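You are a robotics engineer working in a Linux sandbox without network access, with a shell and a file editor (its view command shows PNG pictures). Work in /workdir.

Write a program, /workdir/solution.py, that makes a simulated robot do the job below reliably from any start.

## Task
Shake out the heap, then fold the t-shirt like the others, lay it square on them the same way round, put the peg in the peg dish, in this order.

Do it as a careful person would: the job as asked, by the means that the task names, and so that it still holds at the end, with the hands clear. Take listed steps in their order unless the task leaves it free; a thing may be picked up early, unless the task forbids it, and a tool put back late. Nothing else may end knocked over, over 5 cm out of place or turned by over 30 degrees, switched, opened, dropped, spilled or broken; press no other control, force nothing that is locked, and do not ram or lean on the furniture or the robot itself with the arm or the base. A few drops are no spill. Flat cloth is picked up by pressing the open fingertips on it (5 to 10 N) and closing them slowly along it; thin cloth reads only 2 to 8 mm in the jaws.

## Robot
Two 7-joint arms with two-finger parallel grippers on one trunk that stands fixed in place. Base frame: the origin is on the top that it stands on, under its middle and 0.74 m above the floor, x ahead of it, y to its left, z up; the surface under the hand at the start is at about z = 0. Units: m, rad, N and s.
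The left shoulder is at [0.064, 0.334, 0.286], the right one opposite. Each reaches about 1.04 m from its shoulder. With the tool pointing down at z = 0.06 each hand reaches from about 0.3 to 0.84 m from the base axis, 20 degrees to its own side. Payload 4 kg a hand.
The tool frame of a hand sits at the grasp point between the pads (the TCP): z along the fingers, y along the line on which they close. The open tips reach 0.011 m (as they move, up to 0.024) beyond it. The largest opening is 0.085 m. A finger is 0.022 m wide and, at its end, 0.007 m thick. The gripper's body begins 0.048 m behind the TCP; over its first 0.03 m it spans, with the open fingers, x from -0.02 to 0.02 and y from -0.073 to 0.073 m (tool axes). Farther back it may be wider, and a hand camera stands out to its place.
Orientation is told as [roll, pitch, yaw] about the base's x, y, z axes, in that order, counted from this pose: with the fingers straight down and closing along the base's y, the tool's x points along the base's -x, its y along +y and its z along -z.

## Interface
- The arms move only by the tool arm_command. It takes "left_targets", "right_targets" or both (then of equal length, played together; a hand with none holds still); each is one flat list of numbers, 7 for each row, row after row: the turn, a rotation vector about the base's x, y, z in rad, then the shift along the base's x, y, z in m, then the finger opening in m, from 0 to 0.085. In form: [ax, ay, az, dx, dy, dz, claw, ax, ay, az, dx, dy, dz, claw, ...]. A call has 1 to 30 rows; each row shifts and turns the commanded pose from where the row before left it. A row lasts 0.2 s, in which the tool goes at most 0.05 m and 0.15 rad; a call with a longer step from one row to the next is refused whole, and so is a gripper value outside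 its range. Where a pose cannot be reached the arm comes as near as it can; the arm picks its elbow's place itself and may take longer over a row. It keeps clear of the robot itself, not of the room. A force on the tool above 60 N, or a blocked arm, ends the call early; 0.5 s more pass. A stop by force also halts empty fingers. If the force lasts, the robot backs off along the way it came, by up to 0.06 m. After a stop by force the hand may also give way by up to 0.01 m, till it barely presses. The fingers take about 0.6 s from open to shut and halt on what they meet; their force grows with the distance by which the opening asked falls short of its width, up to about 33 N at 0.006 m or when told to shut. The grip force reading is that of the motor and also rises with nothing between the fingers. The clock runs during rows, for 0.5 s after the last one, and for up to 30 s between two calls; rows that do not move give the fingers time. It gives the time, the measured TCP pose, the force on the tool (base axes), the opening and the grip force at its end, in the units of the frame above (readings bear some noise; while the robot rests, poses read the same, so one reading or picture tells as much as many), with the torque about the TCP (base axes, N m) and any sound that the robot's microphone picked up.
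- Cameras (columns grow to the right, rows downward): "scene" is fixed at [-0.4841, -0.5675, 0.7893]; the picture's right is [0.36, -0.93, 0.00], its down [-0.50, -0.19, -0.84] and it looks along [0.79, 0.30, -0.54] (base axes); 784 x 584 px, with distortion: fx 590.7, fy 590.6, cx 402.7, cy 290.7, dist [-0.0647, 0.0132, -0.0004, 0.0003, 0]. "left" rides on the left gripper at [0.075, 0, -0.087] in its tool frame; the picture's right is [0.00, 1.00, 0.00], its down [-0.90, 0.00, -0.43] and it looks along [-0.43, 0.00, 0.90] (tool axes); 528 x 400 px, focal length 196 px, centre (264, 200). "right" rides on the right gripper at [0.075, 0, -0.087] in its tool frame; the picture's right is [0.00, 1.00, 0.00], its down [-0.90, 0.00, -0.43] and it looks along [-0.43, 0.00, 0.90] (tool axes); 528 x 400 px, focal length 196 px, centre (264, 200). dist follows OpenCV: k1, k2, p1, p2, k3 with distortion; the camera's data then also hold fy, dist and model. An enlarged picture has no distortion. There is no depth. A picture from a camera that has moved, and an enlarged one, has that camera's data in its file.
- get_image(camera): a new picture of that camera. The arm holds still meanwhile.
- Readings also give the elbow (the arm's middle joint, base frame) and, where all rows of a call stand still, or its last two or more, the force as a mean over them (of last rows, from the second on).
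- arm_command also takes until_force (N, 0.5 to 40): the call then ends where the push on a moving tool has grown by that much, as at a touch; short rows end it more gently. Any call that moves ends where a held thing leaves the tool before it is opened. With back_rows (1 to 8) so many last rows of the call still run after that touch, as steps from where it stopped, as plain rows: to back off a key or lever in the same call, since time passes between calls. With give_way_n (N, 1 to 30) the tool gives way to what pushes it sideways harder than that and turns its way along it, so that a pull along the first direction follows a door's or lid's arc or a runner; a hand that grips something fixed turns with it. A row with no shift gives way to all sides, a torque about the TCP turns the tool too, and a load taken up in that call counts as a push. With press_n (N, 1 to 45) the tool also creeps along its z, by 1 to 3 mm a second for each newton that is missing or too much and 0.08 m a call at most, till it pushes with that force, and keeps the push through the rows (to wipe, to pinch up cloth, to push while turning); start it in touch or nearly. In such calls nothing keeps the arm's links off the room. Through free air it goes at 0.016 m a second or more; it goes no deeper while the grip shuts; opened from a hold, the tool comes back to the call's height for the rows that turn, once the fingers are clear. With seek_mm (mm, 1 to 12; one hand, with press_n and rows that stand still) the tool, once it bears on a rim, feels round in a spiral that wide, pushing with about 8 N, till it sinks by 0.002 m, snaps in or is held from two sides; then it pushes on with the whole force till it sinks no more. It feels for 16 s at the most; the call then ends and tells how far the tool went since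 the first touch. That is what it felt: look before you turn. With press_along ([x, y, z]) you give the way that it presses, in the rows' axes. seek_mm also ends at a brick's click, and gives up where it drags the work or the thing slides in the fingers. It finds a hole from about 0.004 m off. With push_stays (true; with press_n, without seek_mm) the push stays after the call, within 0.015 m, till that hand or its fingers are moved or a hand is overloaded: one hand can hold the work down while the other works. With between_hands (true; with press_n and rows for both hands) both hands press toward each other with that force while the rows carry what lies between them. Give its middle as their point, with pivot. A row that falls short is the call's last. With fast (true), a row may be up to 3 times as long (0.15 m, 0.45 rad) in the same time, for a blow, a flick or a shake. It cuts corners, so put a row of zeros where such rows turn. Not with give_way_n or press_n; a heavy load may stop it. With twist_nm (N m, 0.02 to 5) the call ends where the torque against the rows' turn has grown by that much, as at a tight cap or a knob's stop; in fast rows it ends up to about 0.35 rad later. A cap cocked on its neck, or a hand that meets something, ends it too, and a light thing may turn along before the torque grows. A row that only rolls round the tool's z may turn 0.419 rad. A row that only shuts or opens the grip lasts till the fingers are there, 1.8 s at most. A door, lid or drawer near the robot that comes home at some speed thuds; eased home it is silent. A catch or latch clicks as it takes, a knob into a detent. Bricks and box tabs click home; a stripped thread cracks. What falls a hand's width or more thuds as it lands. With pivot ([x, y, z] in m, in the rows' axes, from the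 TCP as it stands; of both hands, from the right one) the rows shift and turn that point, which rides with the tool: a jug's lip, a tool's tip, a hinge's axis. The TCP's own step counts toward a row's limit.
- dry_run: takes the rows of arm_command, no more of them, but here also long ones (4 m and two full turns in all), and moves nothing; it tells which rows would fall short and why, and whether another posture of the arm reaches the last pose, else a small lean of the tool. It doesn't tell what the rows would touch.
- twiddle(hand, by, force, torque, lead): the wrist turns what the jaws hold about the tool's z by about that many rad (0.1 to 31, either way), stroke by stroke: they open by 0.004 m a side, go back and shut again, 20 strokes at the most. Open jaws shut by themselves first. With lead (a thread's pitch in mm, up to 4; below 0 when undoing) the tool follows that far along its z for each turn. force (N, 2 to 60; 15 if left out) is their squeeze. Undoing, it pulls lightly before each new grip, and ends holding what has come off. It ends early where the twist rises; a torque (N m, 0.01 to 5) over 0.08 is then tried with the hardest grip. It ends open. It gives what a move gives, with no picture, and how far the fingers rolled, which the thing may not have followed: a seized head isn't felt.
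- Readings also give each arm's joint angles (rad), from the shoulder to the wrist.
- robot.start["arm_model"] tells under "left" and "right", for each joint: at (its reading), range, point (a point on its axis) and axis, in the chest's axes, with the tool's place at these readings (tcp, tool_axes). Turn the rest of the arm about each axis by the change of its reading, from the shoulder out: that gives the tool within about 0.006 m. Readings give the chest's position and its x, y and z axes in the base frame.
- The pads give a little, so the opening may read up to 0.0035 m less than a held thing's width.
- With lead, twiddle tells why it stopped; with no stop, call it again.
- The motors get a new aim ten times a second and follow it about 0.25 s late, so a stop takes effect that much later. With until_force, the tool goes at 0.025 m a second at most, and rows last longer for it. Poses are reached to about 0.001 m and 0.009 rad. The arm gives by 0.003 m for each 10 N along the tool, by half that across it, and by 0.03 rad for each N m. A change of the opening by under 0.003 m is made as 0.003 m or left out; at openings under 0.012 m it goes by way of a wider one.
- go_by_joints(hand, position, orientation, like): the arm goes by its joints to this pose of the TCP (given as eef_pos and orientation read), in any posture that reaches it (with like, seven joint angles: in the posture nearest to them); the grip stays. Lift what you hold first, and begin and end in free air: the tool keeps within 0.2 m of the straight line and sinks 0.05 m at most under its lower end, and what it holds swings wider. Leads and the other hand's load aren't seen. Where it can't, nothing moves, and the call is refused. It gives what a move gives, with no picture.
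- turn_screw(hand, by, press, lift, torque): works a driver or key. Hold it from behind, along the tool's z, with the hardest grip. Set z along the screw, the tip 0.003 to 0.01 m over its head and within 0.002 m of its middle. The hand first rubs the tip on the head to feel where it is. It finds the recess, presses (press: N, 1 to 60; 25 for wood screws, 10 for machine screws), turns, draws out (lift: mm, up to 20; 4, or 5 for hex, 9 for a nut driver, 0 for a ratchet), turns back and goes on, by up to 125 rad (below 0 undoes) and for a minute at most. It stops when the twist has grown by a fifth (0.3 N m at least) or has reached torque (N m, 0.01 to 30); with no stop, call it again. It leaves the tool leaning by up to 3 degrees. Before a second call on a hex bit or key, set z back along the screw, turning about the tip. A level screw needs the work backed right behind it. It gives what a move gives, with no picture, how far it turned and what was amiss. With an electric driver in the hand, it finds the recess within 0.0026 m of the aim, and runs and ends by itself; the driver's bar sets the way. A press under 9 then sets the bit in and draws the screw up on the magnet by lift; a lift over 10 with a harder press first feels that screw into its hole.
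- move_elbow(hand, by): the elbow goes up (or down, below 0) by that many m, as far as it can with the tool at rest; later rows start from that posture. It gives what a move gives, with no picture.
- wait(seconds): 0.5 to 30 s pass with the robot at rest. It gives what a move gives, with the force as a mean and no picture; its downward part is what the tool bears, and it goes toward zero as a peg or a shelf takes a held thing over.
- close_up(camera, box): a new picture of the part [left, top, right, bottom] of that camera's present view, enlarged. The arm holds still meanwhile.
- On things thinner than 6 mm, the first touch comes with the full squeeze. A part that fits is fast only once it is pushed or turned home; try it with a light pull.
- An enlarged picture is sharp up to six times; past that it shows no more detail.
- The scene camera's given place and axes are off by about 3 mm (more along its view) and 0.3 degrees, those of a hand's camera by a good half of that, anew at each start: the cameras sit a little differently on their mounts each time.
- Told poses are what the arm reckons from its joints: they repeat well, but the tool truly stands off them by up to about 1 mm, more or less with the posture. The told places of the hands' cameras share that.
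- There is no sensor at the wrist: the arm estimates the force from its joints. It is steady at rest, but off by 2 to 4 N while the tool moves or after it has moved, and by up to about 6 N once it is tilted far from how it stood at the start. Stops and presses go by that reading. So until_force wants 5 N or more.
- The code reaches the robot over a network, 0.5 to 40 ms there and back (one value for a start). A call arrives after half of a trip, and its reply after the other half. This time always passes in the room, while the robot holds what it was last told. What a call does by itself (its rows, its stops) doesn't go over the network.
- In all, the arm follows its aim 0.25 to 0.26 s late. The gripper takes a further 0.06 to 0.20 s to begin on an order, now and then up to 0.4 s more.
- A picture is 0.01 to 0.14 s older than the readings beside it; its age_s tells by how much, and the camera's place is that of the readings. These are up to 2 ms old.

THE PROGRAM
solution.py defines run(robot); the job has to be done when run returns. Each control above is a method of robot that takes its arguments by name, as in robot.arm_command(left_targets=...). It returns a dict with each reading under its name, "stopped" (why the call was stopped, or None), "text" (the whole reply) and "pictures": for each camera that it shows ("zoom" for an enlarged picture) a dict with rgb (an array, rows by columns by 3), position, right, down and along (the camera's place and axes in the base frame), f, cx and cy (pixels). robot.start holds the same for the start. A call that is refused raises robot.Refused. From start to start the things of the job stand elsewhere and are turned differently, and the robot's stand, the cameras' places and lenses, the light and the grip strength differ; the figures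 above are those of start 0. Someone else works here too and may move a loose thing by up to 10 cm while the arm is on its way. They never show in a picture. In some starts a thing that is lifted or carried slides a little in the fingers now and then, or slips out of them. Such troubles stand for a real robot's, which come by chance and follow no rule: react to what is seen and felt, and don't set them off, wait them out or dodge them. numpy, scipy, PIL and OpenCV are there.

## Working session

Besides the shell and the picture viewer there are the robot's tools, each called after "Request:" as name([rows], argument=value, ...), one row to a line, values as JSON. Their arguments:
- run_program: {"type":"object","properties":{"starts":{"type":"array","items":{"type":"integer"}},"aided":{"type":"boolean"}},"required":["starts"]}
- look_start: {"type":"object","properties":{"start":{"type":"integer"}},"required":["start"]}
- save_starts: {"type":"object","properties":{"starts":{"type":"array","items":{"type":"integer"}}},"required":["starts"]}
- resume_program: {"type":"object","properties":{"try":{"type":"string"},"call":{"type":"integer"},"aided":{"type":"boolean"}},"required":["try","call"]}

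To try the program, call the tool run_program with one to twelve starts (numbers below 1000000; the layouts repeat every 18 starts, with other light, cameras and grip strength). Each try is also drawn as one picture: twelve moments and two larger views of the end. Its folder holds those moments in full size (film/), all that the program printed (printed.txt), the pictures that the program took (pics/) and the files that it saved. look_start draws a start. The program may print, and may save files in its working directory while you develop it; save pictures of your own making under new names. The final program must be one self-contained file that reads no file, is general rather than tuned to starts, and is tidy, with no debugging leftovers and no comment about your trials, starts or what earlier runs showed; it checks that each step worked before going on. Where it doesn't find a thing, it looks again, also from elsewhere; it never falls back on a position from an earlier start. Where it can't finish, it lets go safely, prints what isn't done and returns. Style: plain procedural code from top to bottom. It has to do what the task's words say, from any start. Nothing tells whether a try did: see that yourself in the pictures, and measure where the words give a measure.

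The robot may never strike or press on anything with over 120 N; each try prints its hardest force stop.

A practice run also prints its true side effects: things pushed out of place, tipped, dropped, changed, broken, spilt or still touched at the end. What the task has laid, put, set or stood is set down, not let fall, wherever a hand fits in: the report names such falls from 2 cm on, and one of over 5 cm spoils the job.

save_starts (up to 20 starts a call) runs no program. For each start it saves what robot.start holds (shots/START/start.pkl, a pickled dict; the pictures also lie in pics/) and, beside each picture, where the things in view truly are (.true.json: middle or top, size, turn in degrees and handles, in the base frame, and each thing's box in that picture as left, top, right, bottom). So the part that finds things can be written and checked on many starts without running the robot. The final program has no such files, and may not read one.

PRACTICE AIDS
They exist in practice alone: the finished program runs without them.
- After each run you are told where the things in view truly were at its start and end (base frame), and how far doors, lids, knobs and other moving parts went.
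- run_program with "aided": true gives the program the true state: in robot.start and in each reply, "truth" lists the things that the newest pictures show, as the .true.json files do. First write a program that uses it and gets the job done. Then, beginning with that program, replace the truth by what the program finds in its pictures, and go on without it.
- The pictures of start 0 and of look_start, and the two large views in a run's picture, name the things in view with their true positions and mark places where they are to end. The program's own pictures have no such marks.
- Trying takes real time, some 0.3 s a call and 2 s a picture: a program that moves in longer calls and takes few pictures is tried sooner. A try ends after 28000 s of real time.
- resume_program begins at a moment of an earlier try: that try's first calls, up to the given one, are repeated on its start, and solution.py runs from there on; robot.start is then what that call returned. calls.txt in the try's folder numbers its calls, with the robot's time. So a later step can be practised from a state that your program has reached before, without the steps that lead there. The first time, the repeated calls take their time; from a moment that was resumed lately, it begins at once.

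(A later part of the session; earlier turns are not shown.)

```bash
cd /workdir; cat src/c_unfold.py src/d_fold.py src/f_job.py
```

```text
# ---------------------------------------------------------------- handling cloth

def shelf_edge():
    return state['corner'][1] - 0.255


def work_middle():
    """The y of the middle of the free table between the shelf and the tray."""
    return state['corner'][1] - 0.58


def parked(hand):
    if hand == 'left':
        return to([0.19, min(shelf_edge() - 0.11, 0.12), 0.38], yaw=2.0, grip=OPEN, firm=STEADY)
    return to([0.3, -0.6, 0.4], yaw=2.4, grip=OPEN, firm=STEADY)


def beside_shelf(point):
    """Where a hand can come down or go up on its way to or from a point of the table."""
    return [point[0], min(point[1], shelf_edge() - 0.1)]


def shirt_mask(picture, z=0.005):
    wall, edge = state['corner']
    rgb = plan_view(picture, z)
    beside_pile = (PLAN_Y > edge - 0.92) | (PLAN_X > wall - 0.33)
    cloth = colour_mask(rgb, 'blue') & beside_pile | grown(colour_mask(rgb, 'yellow'), 1) & (PLAN_Y > edge - 0.92)
    return largest_blob(cloth & (PLAN_Y < edge) & (PLAN_X > wall - 0.8))


def rising(hand):
    x, y, z = state[hand][:3]
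    return to(beside_shelf([x, y]), z=max(z, 0.16), lean=None)


def overview():
    """Look down on the free table with the right hand's camera."""
    view = to([0.33, work_middle(), 0.5], yaw=np.pi, lean=(0.14, 0), grip=OPEN, firm=AIMED)
    move(left=[rising('left'), parked('left')], right=[rising('right'), view], speed=0.7)
    for hand in HANDS:
        settle_elbow(hand)
    return photograph('right')


def tip_reach(opening):
    """How far the fingertips stand beyond the TCP."""
    return 0.0571 * np.sqrt(1 - ((opening / 2 - 0.005) / 0.0571) ** 2) - 0.0328


def pinch(spots, opening=0.06, floor=0.0):
    """Press the open fingertips on flat cloth and close them slowly along it. spots: hand -> (point, yaw)."""
    points = {hand: [to(beside_shelf(point), z=floor + 0.15, yaw=yaw, grip=opening, firm=STEADY),
                     to(point, z=floor + 0.06, firm=PINCH), to(z=floor + 0.035, firm=PINCH)]
              for hand, (point, yaw) in spots.items()}
    paths = extend(route(speed=[0.7, 0.4, 0.15], **points), np.zeros((3, 3)))
    for path in paths.values():
        lean = np.linalg.norm(path[-1, 3:5])
        path[-3:, 2] = floor + tip_reach(opening) * np.cos(lean) + 0.011 * np.sin(lean) + np.array([0.004, 0, 0])
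    play(paths)
    grips = np.r_[np.arange(opening - 0.012, 0.011, -0.012), 0, 0, 0, 0]
    rises = np.diff(tip_reach(np.r_[opening, opening, grips[:-1]]))
    rises[-4:] = [0.0006, -0.0012, 0.0012, 0.0012]
    play(extend(staying(*spots), np.outer(rises, [0, 0, 1]), grips))
    check_holds(*spots)


def let_go(*hands):
    paths = extend(staying(*hands), np.outer([0.001, 0.001, 0.001], [0, 0, 1]), 0.05)
    for hand, path in paths.items():
        back = turn_of(path[-1]).apply([0, 0, 0.025])[0]
        paths[hand] = extend({hand: path}, [back, back])[hand]
    play(paths)


def shaken(paths, times=2):
    return extend(paths, np.outer([0, -0.09] + [0.09, -0.09] * times + [0.05, 0.04, 0], [0, 0, 1]))


def take_heap():
    """Take the crumpled shirt by its top with the right hand."""
    for height in (0.095, 0.05, 0):
        cloth = points_of(shirt_mask(overview(), 0.05))
        if len(cloth) < 1000:
            raise Setback('the shirt is not in sight')
        point = cloth[np.argmin(np.linalg.norm(cloth - cloth.mean(0), axis=1))]
        yaw = jaw_yaw('right', point, across(point - SHOULDER['right'][:2]))
        if height == 0:
            return pinch({'right': (point, yaw)})
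        paths = route(right=[to(point, z=0.2, yaw=yaw, firm=STEADY), to(z=height, firm=PINCH)], speed=[0.7, 0.3])
        play(extend(paths, np.outer([0, 0.001, 0.001, 0.001, 0.001], [0, 0, 1]), [OPEN, 0, 0, 0, 0]))
        if holds('right'):
            return


def take_lowest_tip(hand, longest):
    """Shake the shirt from one hand, trail its lowest end on the table and pinch that with the other hand.

    Returns the length of the cloth between the two grips."""
    free, side, middle = OTHER[hand], 1 if hand == 'left' else -1, work_middle()
    start = np.array([0.47, middle - 0.13 * side])
    end = np.array([0.27, middle + 0.22]) if hand == 'left' else np.array([0.36, middle - 0.27])
    way = unit(end - start)
    yaw = heading(start - SHOULDER[hand][:2]) + np.pi
    halfway = (np.array(beside_shelf(state[hand])) + start) / 2
    waypoints = {hand: [rising(hand), to(halfway, z=0.45, yaw=yaw), to(start, z=longest + 0.1)],
                 free: [rising(free), parked(free), parked(free)]}
    paths = route(speed=0.55, **waypoints)
    shake = shaken({hand: paths[hand]})[hand]
    play({hand: shake, free: extend(paths, np.zeros((len(shake) - len(paths[free]), 3)))[free]})
    check_holds(hand)
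    if free == 'left':
        settle_elbow(free)
    low = longest - np.linalg.norm(end - start)
    view = start + 0.05 * way + 0.1 * unit(SHOULDER[free][:2] - start)
    outward = unit(view - SHOULDER[free][:2])
    view = to(view, z=0.36, yaw=heading(outward) + np.pi, lean=0.3 * outward, firm=STEADY)
    waypoints = {hand: [to(z=longest), to((start + end) / 2, z=(longest + low) / 2), to(end, z=low, firm=(1, 1, 2))],
                 free: [parked(free), parked(free), view]}
    move(speed=[0.25, 0.35, 0.35], **waypoints)
    while True:
        cloth = points_of(shirt_mask(photograph(free)))
        behind = (end - cloth) @ way
        if len(cloth) > 200 and behind.max() > 0.13:
            break
        if state[hand][2] < 0.1:
            raise Setback('no end of the shirt trails on the table')
        end = end + 0.06 * way
        move(speed=0.3, **{hand: [to(end, z=max(state[hand][2] - 0.17, 0.06), lean=None, firm=STEADY)]})
    tip = end_of(cloth, -way)
    length = state[hand][2] + np.linalg.norm(tip - end)
    pinch({free: (tip, jaw_yaw(free, tip, across(way)))})
    return length


def carry(span, stations, speed, raised=None):
    """Poses that take the edge held between the hands, kept along y, through stations of the left hand.

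    A hand that holds beyond the fold line is raised by as much, so that the shirt hangs square."""
    turned = state['right'][5] + np.pi / 2 - heading(state['left'] - state['right'])
    yaws = {'left': np.pi / 2, 'right': np.pi / 2 if turned < np.pi + 0.4 else 1.5 * np.pi}
    waypoints = {}
    for hand, offset in (('left', 0), ('right', span)):
        extra = (BODY_HALF - FOLDED_HALF) * (hand == raised)
        waypoints[hand] = [to([x, y - offset, z + extra * (z > 0.035)], yaw=yaws[hand], firm=LOOSE if z > 0.1 else STEADY)
                           for x, y, z in stations]
        if state['left'][2] < 0.1:
            waypoints[hand].insert(0, rising(hand))
    return route(speed=speed, **waypoints)


def lay_out(span, depth, raised=None):
    """Shake the shirt stretched between the hands and draw it out over the table, away from the robot."""
    far = state['corner'][0] - 0.085
    near = max(far - depth - 0.02, 0.14)
    tucked = max(depth + near - far, 0)
    high = shelf_edge() - (0.02 if raised != 'left' and depth > 0.45 else 0.04)
    low = max(work_middle() - 0.28 + span, high)
    hanging = [(0.26, high - 0.04, depth * 0.7 + 0.1), (near + tucked + 0.01, high, depth + 0.1)]
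    play(shaken(carry(span, hanging, 0.45, raised), 1))
    check_holds(*HANDS)
    top = near + depth - tucked
    stations = [(near + tucked, high, depth + 0.01), (near, high, depth - tucked), (top - 0.2, high, 0.2),
                (far - 0.02, (low + 2 * high) / 3, 0.04), (far, low, 0.03)]
    play(carry(span, stations, 0.3, raised))
    check_holds(*HANDS)
    let_go(*HANDS)


def draw_out(hand, longest):
    """Change hands to the lowest tip till the grips lie far apart, then lay the shirt out between them."""
    for attempt in range(4):
        length = take_lowest_tip(hand, longest)
        if longest > 0.7 and length > 0.66:
            break
        let_go(hand)
        hand, longest = OTHER[hand], 0.78
    lay_out(min(length - 0.04, 0.69), 0.37)


def pinch_pair(first, second, opening=0.06):
    """Pinch two spots, the jaws travelling across the line between them; returns the hand at the first."""
    hands = HANDS if first[1] > second[1] else HANDS[::-1]
    pinch({hand: (spot, jaw_yaw(hand, spot, across(first - second))) for hand, spot in zip(hands, (first, second))},
          opening)
    return hands[0]


def lay_open(spot, other, span, beyond):
    """Lift the shirt by two spots of one side and lay it out again, which turns it over."""
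    hand = pinch_pair(spot, other)
    lay_out(span, FOLDED_HALF + SLEEVE_REACH, hand if beyond else None)


def begin(robot):
    state.update(robot=robot, corner=np.array([0.63, 0.42]))
    for hand in HANDS:
        state[hand] = np.array([0, 0, 0, 0, 0, 1.0, OPEN])
    take_reading(robot.start)
    corner = find_room_corner(robot.start['pictures']['left'])
    move(left=[to([0.36, 0.0, 0.36], yaw=np.pi / 2, firm=AIMED)], right=[to([0.36, -0.5, 0.36], yaw=2.2, firm=STEADY)], speed=0.7)
    if corner is None:
        corner = find_room_corner(photograph('left'))
    if corner is not None:
        state['corner'] = corner


# ---------------------------------------------------------------- folding

def lay_down_fold(outward):
    """Open the jaws a little and sweep the pinched tufts flat before leaving them."""
    shifts = [[0.002 * outward, 0, 0.001], [0.004 * outward, 0, 0], [0.004 * outward, 0, 0.002],
              [0.015 * outward, 0, 0.004], [0.015 * outward, 0, 0.012], [0, 0, 0.03]]
    play(extend(staying(*HANDS), shifts, 0.03))


def fold_sides(shoulder, hem):
    """Hang the shirt from one fold line and lay it down in a zigzag, so that both sides go under it."""
    pinch_pair(shoulder, hem, 0.05)
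    span = np.linalg.norm(shoulder - hem)
    width, depth = 2 * FOLDED_HALF, FOLDED_HALF + SLEEVE_REACH
    far, y = min(state['corner'][0] - 0.085, 0.6), shelf_edge() - 0.03
    start = far - (depth - width)
    play(shaken(carry(span, [(start - 0.08, y - 0.02, 0.35), (start - 0.04, y - 0.01, depth + 0.08)], 0.35), 0))
    check_holds(*HANDS)
    stations = [(start - 0.03, y - 0.01, depth + 0.03), (far - 0.02, y, width + 0.02), (far - 0.02, y, width - 0.02),
                (far - width + 0.07, y + 0.01, 0.07), (far - width + 0.005, y + 0.02, 0.032)]
    play(carry(span, stations, 0.25))
    check_holds(*HANDS)
    lay_down_fold(-1)


def pinch_across(axis, down, inset, opening):
    """Pinch both edges of the folded shirt, so far down from its collar, with the jaws travelling along it."""
    spots = {hand: on_table(axis, [down, side * (FOLDED_HALF - inset)]) for hand, side in zip(HANDS, (-1, 1))}
    pinch({hand: (spot, jaw_yaw(hand, spot, axis[1], 2.4)) for hand, spot in spots.items()}, opening)


def abreast(stations, speed):
    """Poses that take the line between the hands through stations: its middle and the way that it faces."""
    line = (state['left'] - state['right'])[:2]
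    half, facing = np.linalg.norm(line) / 2, heading(-across(line))
    return route(speed=speed, **{
        hand: [to([x - side * half * np.sin(angle), y + side * half * np.cos(angle), z],
                  yaw=state[hand][5] + angle - facing, firm=(0.6, 0.2, 3)) for x, y, z, angle in stations]
        for hand, side in zip(HANDS, (1, -1))})


def fold_in_half(axis):
    """Lift the band by the line of its last fold and lay it back with the collar on top, pointing away."""
    pinch_across(axis, FOLDED_LENGTH, INSET, 0.05)
    facing, (x, y) = heading(-axis[1]), on_table(axis, [FOLDED_LENGTH, 0])
    far, middle, top = min(state['corner'][0] - 0.07, 0.63), work_middle() + 0.02, FOLDED_LENGTH + 0.06
    stations = [(x - 0.02, y, 0.18, facing), (far - 0.2, middle, top, 0.85 * facing), (far - 0.15, middle, top, 0.4 * facing),
                (far - 0.08, middle, top, 0), (far, middle, top - 0.02, 0)]
    play(extend(abreast(stations, 0.3), np.zeros((2, 3))))
    check_holds(*HANDS)
    stations = [(far, middle, FOLDED_LENGTH + 0.01, 0), (far - FOLDED_LENGTH + 0.06, middle, 0.07, 0),
                (far - FOLDED_LENGTH - 0.005, middle, 0.034, 0)]
    play(abreast(stations, 0.25))
    check_holds(*HANDS)
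    lay_down_fold(-1)


def look():
    """The plan of the free table and the shirt's patch in it."""
    picture = overview()
    cloth = points_of(shirt_mask(picture))
    if len(cloth) < 1000:
        raise Setback('the shirt is not in sight')
    picture = enlarge('right', picture, cloth)
    return picture, shirt_mask(picture)


def advance():
    """Look at the shirt and do the next thing that it needs; returns its axis once it is folded."""
    picture, mask = look()
    border, cloth = outline_of(mask), points_of(mask)
    area = len(cloth) * CELL ** 2
    collar = find_collar(border)
    log('SEE area', round(area, 3), 'collar', collar)
    if collar:
        logo = colour_mask(plan_view(picture, 0.005), 'yellow')[mask].sum() > 100
        axis, length, flaw = folded_shape(border, collar)
        log('SEE logo', logo, 'shape', axis, length, flaw)
        if logo and flaw < 0.04 and abs(length - FOLDED_LENGTH) < 0.05:
            return axis
        if logo and flaw < 0.04 and abs(length - SHIRT_LENGTH) < 0.035:
            return fold_in_half(axis)
        corner = find_hem_corner(border, collar)
        shoulder = corner and shoulder_spot(border, collar, corner[1])
        log('SEE corner', corner, corner and on_shirt(collar, border[corner[0]]), 'shoulder', shoulder)
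        if shoulder is not None:
            hem = square_hem(border, collar, *corner)
            log('SEE hem', hem, 'neck', neckline_depth(picture, collar, corner[1]))
            if hem is None:
                tip = end_of(cloth[np.linalg.norm(cloth - border[corner[0]], axis=1) < 0.06], collar[1])
                return lay_open(tip, shoulder, SHIRT_LENGTH - 0.09, True)
            if logo or neckline_depth(picture, collar, corner[1]) > 0.01:
                return fold_sides(shoulder, hem)
            return lay_open(hem, shoulder, np.linalg.norm(hem - shoulder), False)
    loose = find_loose_corner(border, cloth)
    log('SEE loose', loose)
    if loose and area > 0.16:
        corner, way = loose
        shoulder = end_of(cloth, [0.5, -np.sign(way[1])])
        hem = corner + (BODY_HALF - FOLDED_HALF) * way - INSET * np.sign(way[1]) * across(way)
        return lay_open(shoulder, hem, np.clip(np.linalg.norm(shoulder - hem) - 0.01, 0.5, 0.6), True)
    if area < 0.06:
        take_heap()
        return draw_out('right', 0.58)
    tips = list(border[corners_of(border, 15, 1.0)]) or list(border)
    tip = loose[0] if loose else max(tips, key=lambda point: np.linalg.norm(point - cloth.mean(0)) - point[1] / 4)
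    tip = end_of(cloth[np.linalg.norm(cloth - tip, axis=1) < 0.06], unit(tip - cloth.mean(0)))
    hand = 'left' if tip[1] > work_middle() + 0.1 else 'right'
    pinch({hand: (tip, jaw_yaw(hand, tip, across(tip - SHOULDER[hand][:2])))})
    return draw_out(hand, 0.78)


def put_down():
    """Lay whatever the hands still hold on the table and open them."""
    holding = [hand for hand in HANDS if holds(hand) and state[hand][2] > 0.12]
    if len(holding) == 2:
        span = np.linalg.norm(state['left'][:2] - state['right'][:2])
        y = work_middle() + min(span / 2, 0.28)
        play(carry(span, [(0.3, y, 0.45), (0.5, y, 0.05)], 0.35))
    elif holding:
        hand, free = holding[0], OTHER[holding[0]]
        points = [to([0.33, work_middle()], z=0.55), to([0.48, work_middle()], z=0.07, firm=STEADY)]
        move(**{hand: points, free: [rising(free), parked(free)]})
    let_go(*HANDS)
```

```bash
cd /workdir; cat dev/hook.py dev/main2.py dev/mock.py dev/m2.py dev/m3.py dev/m4.py dev/mm.sh dev/kin.py dev/util.py dev/show.py dev/lg.sh mk.sh
```

```text
# ---- development harness
import time, pickle, os, re, sys, traceback
np.set_printoptions(precision=3, suppress=True, linewidth=220)
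DEV = dict(n=0, t0=time.time(), cpu=time.process_time())
START = int(re.findall(r'start(\d+)', os.getcwd())[0]) if re.findall(r'start(\d+)', os.getcwd()) else -1
def log(*a):
    with open('log.txt', 'a') as f: f.write(' '.join(str(x) for x in a) + '\n')
def where():
    return '>'.join(f.name for f in traceback.extract_stack() if f.name in globals() and f.name not in ('where', 'run', 'main', 'play', 'move'))
class Spy:
    def __init__(self, robot): self.robot = robot; self.start = robot.start; self.Refused = robot.Refused
    def __getattr__(self, name):
        def call(**kw):
            cpu = time.process_time() - DEV['cpu']
            r = getattr(self.robot, name)(**kw); DEV['n'] += 1; n = DEV['n']
            head = f"#{n} [{time.time()-DEV['t0']:.0f}s t={r.get('t', 0):.1f} cpu={cpu:.2f}] {name} {where()}"
            T = next((t for t in r.get('truth') or [] if isinstance(t, dict) and 'lies_open' in t), None)
            if name in ('get_image', 'close_up'):
                log(head, *(['\n     T', {k: v for k, v in T.items() if k not in ('box', 'name', 'corners')}] if T else []))
                p = r['pictures']['zoom' if name == 'close_up' else kw['camera']]
                pickle.dump(dict(p, truth=T, corner=state['corner'], poses={h: state[h].copy() for h in HANDS}), open(f"p{n:03d}_{('x>'+where()).split('>')[-2]}_{kw['camera']}{'z' if name == 'close_up' else ''}.pkl", 'wb'))
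            elif 'left_eef_pos' in r:
                hs = [h for h in HANDS if h + '_targets' in kw or kw.get('hand') == h]
                rows = len(kw.get(hs[0] + '_targets', [])) // 7 if hs else 0
                log(head, f"rows={rows} stop={r['stopped']}", *[f"\n     {h[0]} {np.array(r[h+'_eef_pos'])} o={state[h][3:6].round(2)} F={r[h+'_wrist_force']} w={r[h+'_grip_width']} f={r[h+'_finger_force']} q={np.round(r[h+'_joint angles'], 2)}" for h in hs])
                for k, v in r.items():
                    if k not in ('stopped', 'text', 't', 'truth', 'pictures') and not k.startswith(('left_', 'right_', 'chest')) and 'allow a turn' not in k: log('     !!', k, v)
            pickle.dump({k: v for k, v in state.items() if k not in ('robot', 'reply')}, open(f's{n:03d}.st', 'wb'))
            DEV['cpu'] = time.process_time()
            return r
        return call
def restore(robot, folder, n):
    state.update(pickle.load(open(f'/workdir/runs/{folder}/s{n:03d}.st', 'rb')), robot=robot); DEV['n'] = n
    r = robot.start if 'left_joint angles' in robot.start else robot.wait(seconds=0.5)
    take_reading(r)
print = log
def run(robot):
    try: main(Spy(robot))
    except Exception: log('EXC', traceback.format_exc())
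def main(robot):
    begin(robot)
    for step in range(8):
        try:
            axis = advance()
            if axis:
                log('FOLDED', axis)
                break
        except Setback as e:
            log('SETBACK', e)
            put_down()
        if state['reply']['t'] > 165: look(); break
import sys; sys.path.insert(0,'/workdir/dev')
import kin, numpy as np, pickle, time
from scipy.spatial.transform import Rotation as Rot
class Mock:
    Refused=RuntimeError
    def __init__(s,n,G):
        s.start=pickle.load(open(f'/workdir/shots/{n}/start.pkl','rb')); s.G=G; s.t=0
        s.q={h:np.array(s.start[h+'_joint angles']) for h in ('left','right')}; s.g={h:0.085 for h in s.q}; s.worst=9
    def reply(s):
        r=dict(t=s.t,stopped=None,text='')
        for h in s.q:
            t,R,_,_=kin.fk(h,s.q[h]); r[h+'_eef_pos']=t; r[h+'_orientation']=Rot.from_matrix(R@kin.R0).as_euler('xyz'); r[h+'_joint angles']=s.q[h].copy()
            r[h+'_grip_width']=max(s.g[h],0.003); r[h+'_wrist_force']=[0,0,0]; r[h+'_finger_force']=0
        return r
    def arm_command(s,left_targets=None,right_targets=None,fast=False,**kw):
        rows={h:np.reshape(v,(-1,7)) for h,v in (('left',left_targets),('right',right_targets)) if v}
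        P={h:list(kin.fk(h,s.q[h])[:2]) for h in rows}; info={h:dict(err=0,room=9,j6=9,lim=9) for h in rows}; arm=9; t0=s.t
        for h in rows:
            assert len(rows[h])<=30
            assert np.linalg.norm(rows[h][:,:3],axis=1).max()<=(0.45 if fast else 0.15) and np.linalg.norm(rows[h][:,3:6],axis=1).max()<=(0.15 if fast else 0.05),rows[h]
        for i in range(len(next(iter(rows.values())))):
            dt=0.2
            for h in rows:
                r=rows[h][i]; q0=s.q[h]; s.g[h]=r[6]
                for k in range(3):
                    P[h]=[P[h][0]+r[3:6]/3,Rot.from_rotvec(r[:3]/3).as_matrix()@P[h][1]]; s.q[h],e=kin.ik(h,*P[h],s.q[h],20)
                    I=info[h]; I['err']=max(I['err'],e); I['j6']=min(I['j6'],s.q[h][5]); I['lim']=min(I['lim'],(s.G['JOINT_LIMITS']-abs(s.q[h])).min())
                    I['room']=min(I['room'],s.G['room_clearance'](s.G['arm_spheres'](h,s.q[h][None],np.array([r[6]])))[0,:-1].min())
                dt=max(dt,abs(s.q[h]-q0).max()/1.2)
            a,b=kin.chain('left',s.q['left']),kin.chain('right',s.q['right'])
            arm=min(arm,min(kin.segd(a[i],a[i+1],b[j],b[j+1]) for i in range(5) for j in range(5)))
            s.t+=dt
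        s.t+=0.5
        r=s.reply()
        bad=arm<0.125 or any(I['err']>0.003 or I['room']<0.012 or I['j6']<0.1 for I in info.values())
        r[('BAD ' if bad else 'ok ')+f'dt={s.t-t0:.1f} arm={arm:.3f}']={h:{k:round(float(v),3) for k,v in I.items()} for h,I in info.items()}
        return r
    def go_by_joints(s,hand,position,orientation,like):
        T=Rot.from_euler('xyz',orientation).as_matrix()@kin.R0; q,e=kin.ik(hand,np.array(position),T,like); d=abs(q-s.q[hand]).max(); s.t+=d/1.0+0.5; s.q[hand]=q
        r=s.reply(); r[f'ok swing {d:.2f} e={e:.3f}']=''; return r
    def get_image(s,camera): return dict(s.reply(),pictures={camera:{}})
    def close_up(s,camera,box): return dict(s.reply(),pictures={'zoom':{}})
import sys,os; sys.path.insert(0,'/workdir/dev'); from mock import *
os.makedirs('/tmp/mock',exist_ok=True); os.chdir('/tmp/mock'); os.system('rm -f *')
exec(''.join(open('/workdir/'+f).read() for f in ('src/a_motion.py','src/b_vision.py','src/c_unfold.py','src/d_fold.py','dev/hook.py')))
n=int(sys.argv[1]); heap={12:(0.081,-0.165),6:(0.181,-0.065),0:(0.169,-0.135)}[n]
def shirt_mask(p,z=0):
    w=where()
    if 'take_heap' in w: c=heap
    elif state['left'][6]==0: c=(0.45,work_middle()-0.12)
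    else: c=(0.43,work_middle()-0.02)
    return np.hypot(PLAN_X-c[0],PLAN_Y-c[1])<0.045
def attempt(f,*a):
    try: f(*a)
    except Setback as e: log('BAD setback',e); let_go(*HANDS)
    overview()
def main(robot):
    begin(robot); take_heap(); attempt(draw_out,'right',0.58)
    A=np.array
    far=state['corner'][0]-0.09; m=work_middle()+0.045
    for s in (1,-1):
        attempt(lay_open,A([far,m+0.345*s]),A([far-0.28,m-0.17*s]),0.58,True)
    y=shelf_edge()-0.03
    attempt(lay_open,A([far-0.3,y-0.6]),A([far-0.28,y]),0.6,False)
    attempt(fold_sides,A([far-0.3,y-0.6]),A([far-0.28,y]))
    for s in (1,-1):
        attempt(fold_in_half,(A([min(far+0.005,0.6)-0.143,y-0.31+0.34*s]),A([0,-s*1.0])))
run(Mock(n,globals()))
import sys,os; sys.path.insert(0,'/workdir/dev'); from mock import *
os.makedirs('/tmp/mock',exist_ok=True); os.chdir('/tmp/mock'); os.system('rm -f *')
src=''.join(open('/workdir/'+f).read() for f in ('src/a_motion.py','src/b_vision.py','src/c_unfold.py','src/d_fold.py','dev/hook.py'))
src=src.replace("raise Setback(f'the {hand} arm has no clear way')","c=room_clearance(bodies[hand]); i=np.unravel_index(c.argmin(),c.shape); log('BAD noway',hand,c.min(),i,c.shape,bodies[hand][i],knots[hand])")
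exec(src)
n=int(sys.argv[1])
def attempt(f,*a):
    try: f(*a)
    except Setback as e: log('BAD setback',e); let_go(*HANDS)
    overview()
def main(robot):
    begin(robot); overview()
    A=np.array
    far=state['corner'][0]-0.09; y=shelf_edge()-0.03
    for s in (-1,1):
        attempt(fold_in_half,(A([min(far+0.005,0.6)-0.143,y-0.31+0.34*s]),A([0,-s*1.0])))
run(Mock(n,globals()))
import sys,os; sys.path.insert(0,'/workdir/dev'); from mock import *
os.makedirs('/tmp/mock',exist_ok=True); os.chdir('/tmp/mock'); os.system('rm -f *')
src=''.join(open('/workdir/'+f).read() for f in ('src/a_motion.py','src/b_vision.py','src/c_unfold.py','src/d_fold.py'))
src=src.replace("raise Setback(f'the {hand} arm has no clear way')","pass")
exec(src)
np.set_printoptions(precision=2,suppress=True,linewidth=220)
n=int(sys.argv[1]); R=Mock(n,globals()); begin(R); move(left=[parked('left')],right=[parked('right')])
def swivel(h,q):
    P=arm_frames(h,np.array([q]))[0][0]; a=unit(P[5]-P[1]); up=unit([0,0,1]-a*a[2]); e=P[3]-P[1]
    return np.arctan2(e@np.cross(a,up),e@up)
t,Rm=kin.fk('left',R.q['left'])[:2]; qr=R.q['right'].copy(); keep={h:state[h].copy() for h in HANDS}
for psi in (0,0.4,0.7,1.0):
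    def res(q):
        a,b=kin.fk('left',q)[:2]; return np.r_[10*(a-t),Rot.from_matrix(b@Rm.T).as_rotvec(),swivel('left',q)-psi]
    q0=least_squares(res,[1.2+psi*1.5,0.1+psi*.5,psi*1.5,1.6,0,1.6,0]).x; print('psi',psi,q0,arm_frames('left',q0[None])[0][0,3])
    for x in (0.3,0.45,state['corner'][0]-0.09):
        row=''
        for y in (-0.2,-0.1,0.0,0.1,0.2,0.28):
            R.q={'left':q0.copy(),'right':qr.copy()}; state.update({h:keep[h].copy() for h in HANDS}); take_reading(R.reply())
            p=np.array([x,y+state['corner'][1]-0.43]); yaw=jaw_yaw('left',p,[1,0])
            try: move(left=[to(beside_shelf(p), z= 0.15, yaw=yaw, grip=0.06, firm=STEADY), to(p, z= 0.06, firm=PINCH), to(z=0.02, firm=PINCH)])
            except Setback as e: row+='X'
            I=[v for k,v in state['reply'].items() if 'dt=' in k][0]['left']
            row+=f" [{I['room']:.3f} j6={I['j6']:.1f} s={swivel('left',R.q['left']):.2f} l={np.linalg.norm(state['left'][3:5]):.1f}]"
        print(f'{x:.2f}',row)
#!/bin/bash
# mm.sh script pattern
for n in ${3:-12 6 0}; do python dev/$1 $n; echo == $n; grep -B3 -E "BAD" /tmp/mock/log.txt | cut -c1-230;  grep -A30 EXC /tmp/mock/log.txt; [ -n "$2" ] && grep -A2 -E "^#.*$2" /tmp/mock/log.txt | grep -v '!!\|^--' | sed 's/F=.*q=/q=/; s/arm_command//; s/stop=None//' | paste -sd' ' | sed 's/#/\n#/g; s/  */ /g'; done
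import pickle, numpy as np
from scipy.spatial.transform import Rotation as Rot
np.set_printoptions(precision=3, suppress=True, linewidth=200)
st=pickle.load(open('/workdir/shots/0/start.pkl','rb')); AM=st['arm_model']; CH=np.array([0,0,0.286])
R0=np.diag([-1.,1,-1])
def rod(a,t):
    K=np.array([[0,-a[2],a[1]],[a[2],0,-a[0]],[-a[1],a[0],0]]); return np.eye(3)+np.sin(t)*K+(1-np.cos(t))*K@K
def fk(h,q):
    m=AM[h]; R=np.eye(3); t=np.zeros(3); P=[];A=[]
    for i in range(7):
        a=np.array(m['axis'][i]);a/=np.linalg.norm(a);p=np.array(m['point'][i])
        P.append(R@p+t+CH);A.append(R@a)
        Ri=rod(a,q[i]-m['at'][i]); t=t+R@(p-Ri@p); R=R@Ri
    return R@np.array(m['tcp'])+t+CH, R@np.array(m['tool_axes']).T, np.array(P), np.array(A)
def ik(h,p,T,q0,it=100):
    q=np.array(q0,float); lo,hi=np.array(AM[h]['range']).T
    for k in range(it):
        t,R,P,A=fk(h,q); e=np.r_[p-t,0.3*Rot.from_matrix(T@R.T).as_rotvec()]
        if np.linalg.norm(e)<5e-4: break
        J=np.r_[np.cross(A,t-P).T,0.3*A.T]
        free=np.ones(7)
        for _ in range(3):
            Jf=J*free; dq=Jf.T@np.linalg.solve(Jf@Jf.T+1e-4*np.eye(6),e)
            bad=((q<=lo+1e-6)&(dq<0))|((q>=hi-1e-6)&(dq>0))
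            if not bad.any(): break
            free[bad]=0
        q=np.clip(q+dq*min(1,0.3/np.abs(dq).max()),lo,hi)
    return q,np.linalg.norm(e)
if __name__=='__main__':
    for h in AM:
        print(fk(h,np.zeros(7)))
    print(fk('right',[-1.326, -0.358, -1.066, 1.157, -0.377, 2.053, -3.061]))
def chain(h,q):
    t,R,P,A=fk(h,q); return np.array([P[0]*[1,1,0],P[1],P[3],P[5],t-0.13*R[:,2],t])
def segd(a,b,c,d):
    s=np.linspace(0,1,25)[:,None]; X=a+(b-a)*s; e=d-c; u=np.clip((X-c)@e/(e@e),0,1)[:,None]; return np.linalg.norm(X-c-u*e,axis=1).min()
SH={'left':np.array([0.06,0.33,0.286]),'right':np.array([0.06,-0.33,0.286])}
def elbow(h,w,psi):
    v=w-SH[h]; d=np.linalg.norm(v); v=v/d; a=(d*d+0.4208**2-0.3143**2)/(2*d); r=np.sqrt(max(0.4208**2-a*a,1e-6))
    side=np.cross([0,0,1],v); side/=np.linalg.norm(side); up=np.cross(v,side)
    return SH[h]+a*v+r*(np.cos(psi)*up+np.sin(psi)*side)
def swivel(h,q):
    c=chain(h,q); v=c[3]-SH[h]; v/=np.linalg.norm(v); side=np.cross([0,0,1],v); side/=np.linalg.norm(side); up=np.cross(v,side); e=c[2]-SH[h]
    return np.arctan2(e@side,e@up)
def aik(h,p,T,psi):
    w=p-0.3095*T[:,2]; e=elbow(h,w,psi); u=(e-SH[h])/np.linalg.norm(e-SH[h]); f=(w-e)/np.linalg.norm(w-e); n=np.cross(u,f); n/=np.linalg.norm(n)
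    F=np.c_[np.cross(n,u),n,u]; a=Rot.from_matrix(F).as_euler('ZYZ')
    if abs(a[2])>np.pi/2: a=np.array([a[0]-np.pi*np.sign(a[0]),-a[1],a[2]-np.pi*np.sign(a[2])])
    q4=np.arccos(u@f); b=Rot.from_matrix((F@Rot.from_euler('y',q4).as_matrix()).T@T@np.diag([-1,-1,1.])).as_euler('ZYZ')
    s=1 if h=='left' else -1
    return np.array([-s*a[0],a[1],s*a[2],q4,s*b[0],b[1],s*b[2]])
import pickle, numpy as np, cv2, json, glob, os
from PIL import Image
def load(f):
    if f.endswith('.pkl'): return pickle.load(open(f,'rb'))
    d=json.load(open(f[:-4]+'.json')); d={k:(np.array(v) if isinstance(v,list) else v) for k,v in d.items()}
    d['rgb']=np.array(Image.open(f).convert('RGB')); return d
def proj(p,P):
    d=np.asarray(P,float)-p['position']; z=d@p['along']; x=d@p['right']/z; y=d@p['down']/z
    if 'dist' in p:
        k1,k2,p1,p2,k3=p['dist']; r=x*x+y*y; s=1+k1*r+k2*r*r+k3*r**3
        x,y=x*s+2*p1*x*y+p2*(r+2*x*x),y*s+p1*(r+2*y*y)+2*p2*x*y
    u=p['f']*x+p['cx']; v=p.get('fy',p['f'])*y+p['cy']
    return np.where(z>0,u,-1e4),np.where(z>0,v,-1e4)
def ray(p,u,v):
    x=(u-p['cx'])/p['f']; y=(v-p['cy'])/p.get('fy',p['f'])
    if 'dist' in p:
        x,y=cv2.undistortPoints(np.array([[[x,y]]],float),np.eye(3),np.array(p['dist'],float))[0,0]
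    return p['along']+x*p['right']+y*p['down']
def onz(p,u,v,z=0):
    r=ray(p,u,v); return p['position']+r*(z-p['position'][2])/r[2]
def tri(obs):
    A=np.zeros((3,3));b=np.zeros(3)
    for p,u,v in obs:
        r=ray(p,u,v);r/=np.linalg.norm(r);M=np.eye(3)-np.outer(r,r);A+=M;b+=M@p['position']
    return np.linalg.solve(A,b)
def top(p,z=0,x=(-0.25,0.8),y=(-0.95,0.6),res=0.002,grid=True):
    X,Y=np.meshgrid(np.arange(x[1],x[0],-res),np.arange(y[1],y[0],-res),indexing='ij')
    u,v=proj(p,np.stack([X,Y,np.full_like(X,z)],-1))
    im=cv2.remap(p['rgb'],(u-0.5).astype('f4'),(v-0.5).astype('f4'),cv2.INTER_LINEAR)
    if grid:
        for gx in np.arange(np.ceil(x[0]*10)/10,x[1],0.1):
            r=int(round((x[1]-gx)/res)); im[r:r+1,::3]=(255,255,0); cv2.putText(im,f'{gx:.1f}',(0,r),0,0.35,(255,0,0))
        for gy in np.arange(np.ceil(y[0]*10)/10,y[1],0.1):
            c=int(round((y[1]-gy)/res)); im[::3,c:c+1]=(255,255,0); cv2.putText(im,f'{gy:.1f}',(c,10),0,0.35,(255,0,0))
    return im
def sheet(ims,cols,name,w=None,labels=None):
    ims=[np.array(Image.open(i).convert('RGB')) if isinstance(i,str) else i for i in ims]
    if w: ims=[cv2.resize(i,(w,int(i.shape[0]*w/i.shape[1])),interpolation=cv2.INTER_AREA) for i in ims]
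    W=max(i.shape[1] for i in ims);H=max(i.shape[0] for i in ims)
    out=np.zeros((H*((len(ims)+cols-1)//cols),W*cols,3),'u1')
    for k,i in enumerate(ims):
        out[k//cols*H:k//cols*H+i.shape[0],k%cols*W:k%cols*W+i.shape[1]]=i
        if labels: cv2.putText(out,str(labels[k]),(k%cols*W+4,k//cols*H+16),0,0.5,(255,255,0),1)
    Image.fromarray(out).save(name)
import sys; sys.path.insert(0,'/workdir/dev')
from util import *
def marked(f,res=0.002,x=(-0.1,0.78),y=(-0.9,0.5),z=0.005,raw=False):
    p=load(f)
    if raw: return p['rgb']
    im=top(p,z,x,y,res).copy(); T=p.get('truth')
    if T:
        for k,c in list(enumerate(T['own_corners']))+[('N',T['neck'])]:
            q=(int((y[1]-c[1])/res),int((x[1]-c[0])/res)); cv2.circle(im,q,3,(255,0,255),1); cv2.putText(im,str(k),(q[0]+4,q[1]),0,0.45,(255,0,255))
    return im
if __name__=='__main__':
    out,cols,w=sys.argv[1],int(sys.argv[2]),int(sys.argv[3]); fs=[f for f in sys.argv[4:] if f!='raw']
    sheet([marked(f,raw='raw' in sys.argv) for f in fs],cols,'/workdir/v/'+out+'.png',w or None,[f.replace('runs/','')[:-4] for f in fs])
#!/bin/bash
# compact log
grep -v "^     T " $1/log.txt | sed 's/ arm_command//; s/ stop=None//; s/ cpu=[0-9.]*//; s/F=\[[^]]*, \([^],]*\)\]/Fz=\1/' | awk '/^     [lr] /{printf "%s",$0; next}{printf "\n%s",$0}' | sed 's/  */ /g; s/\[ /[/g; s/ \]/]/g' | grep -E "${2:-.}"
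#!/bin/bash
cat "$@" > /workdir/solution.py
```

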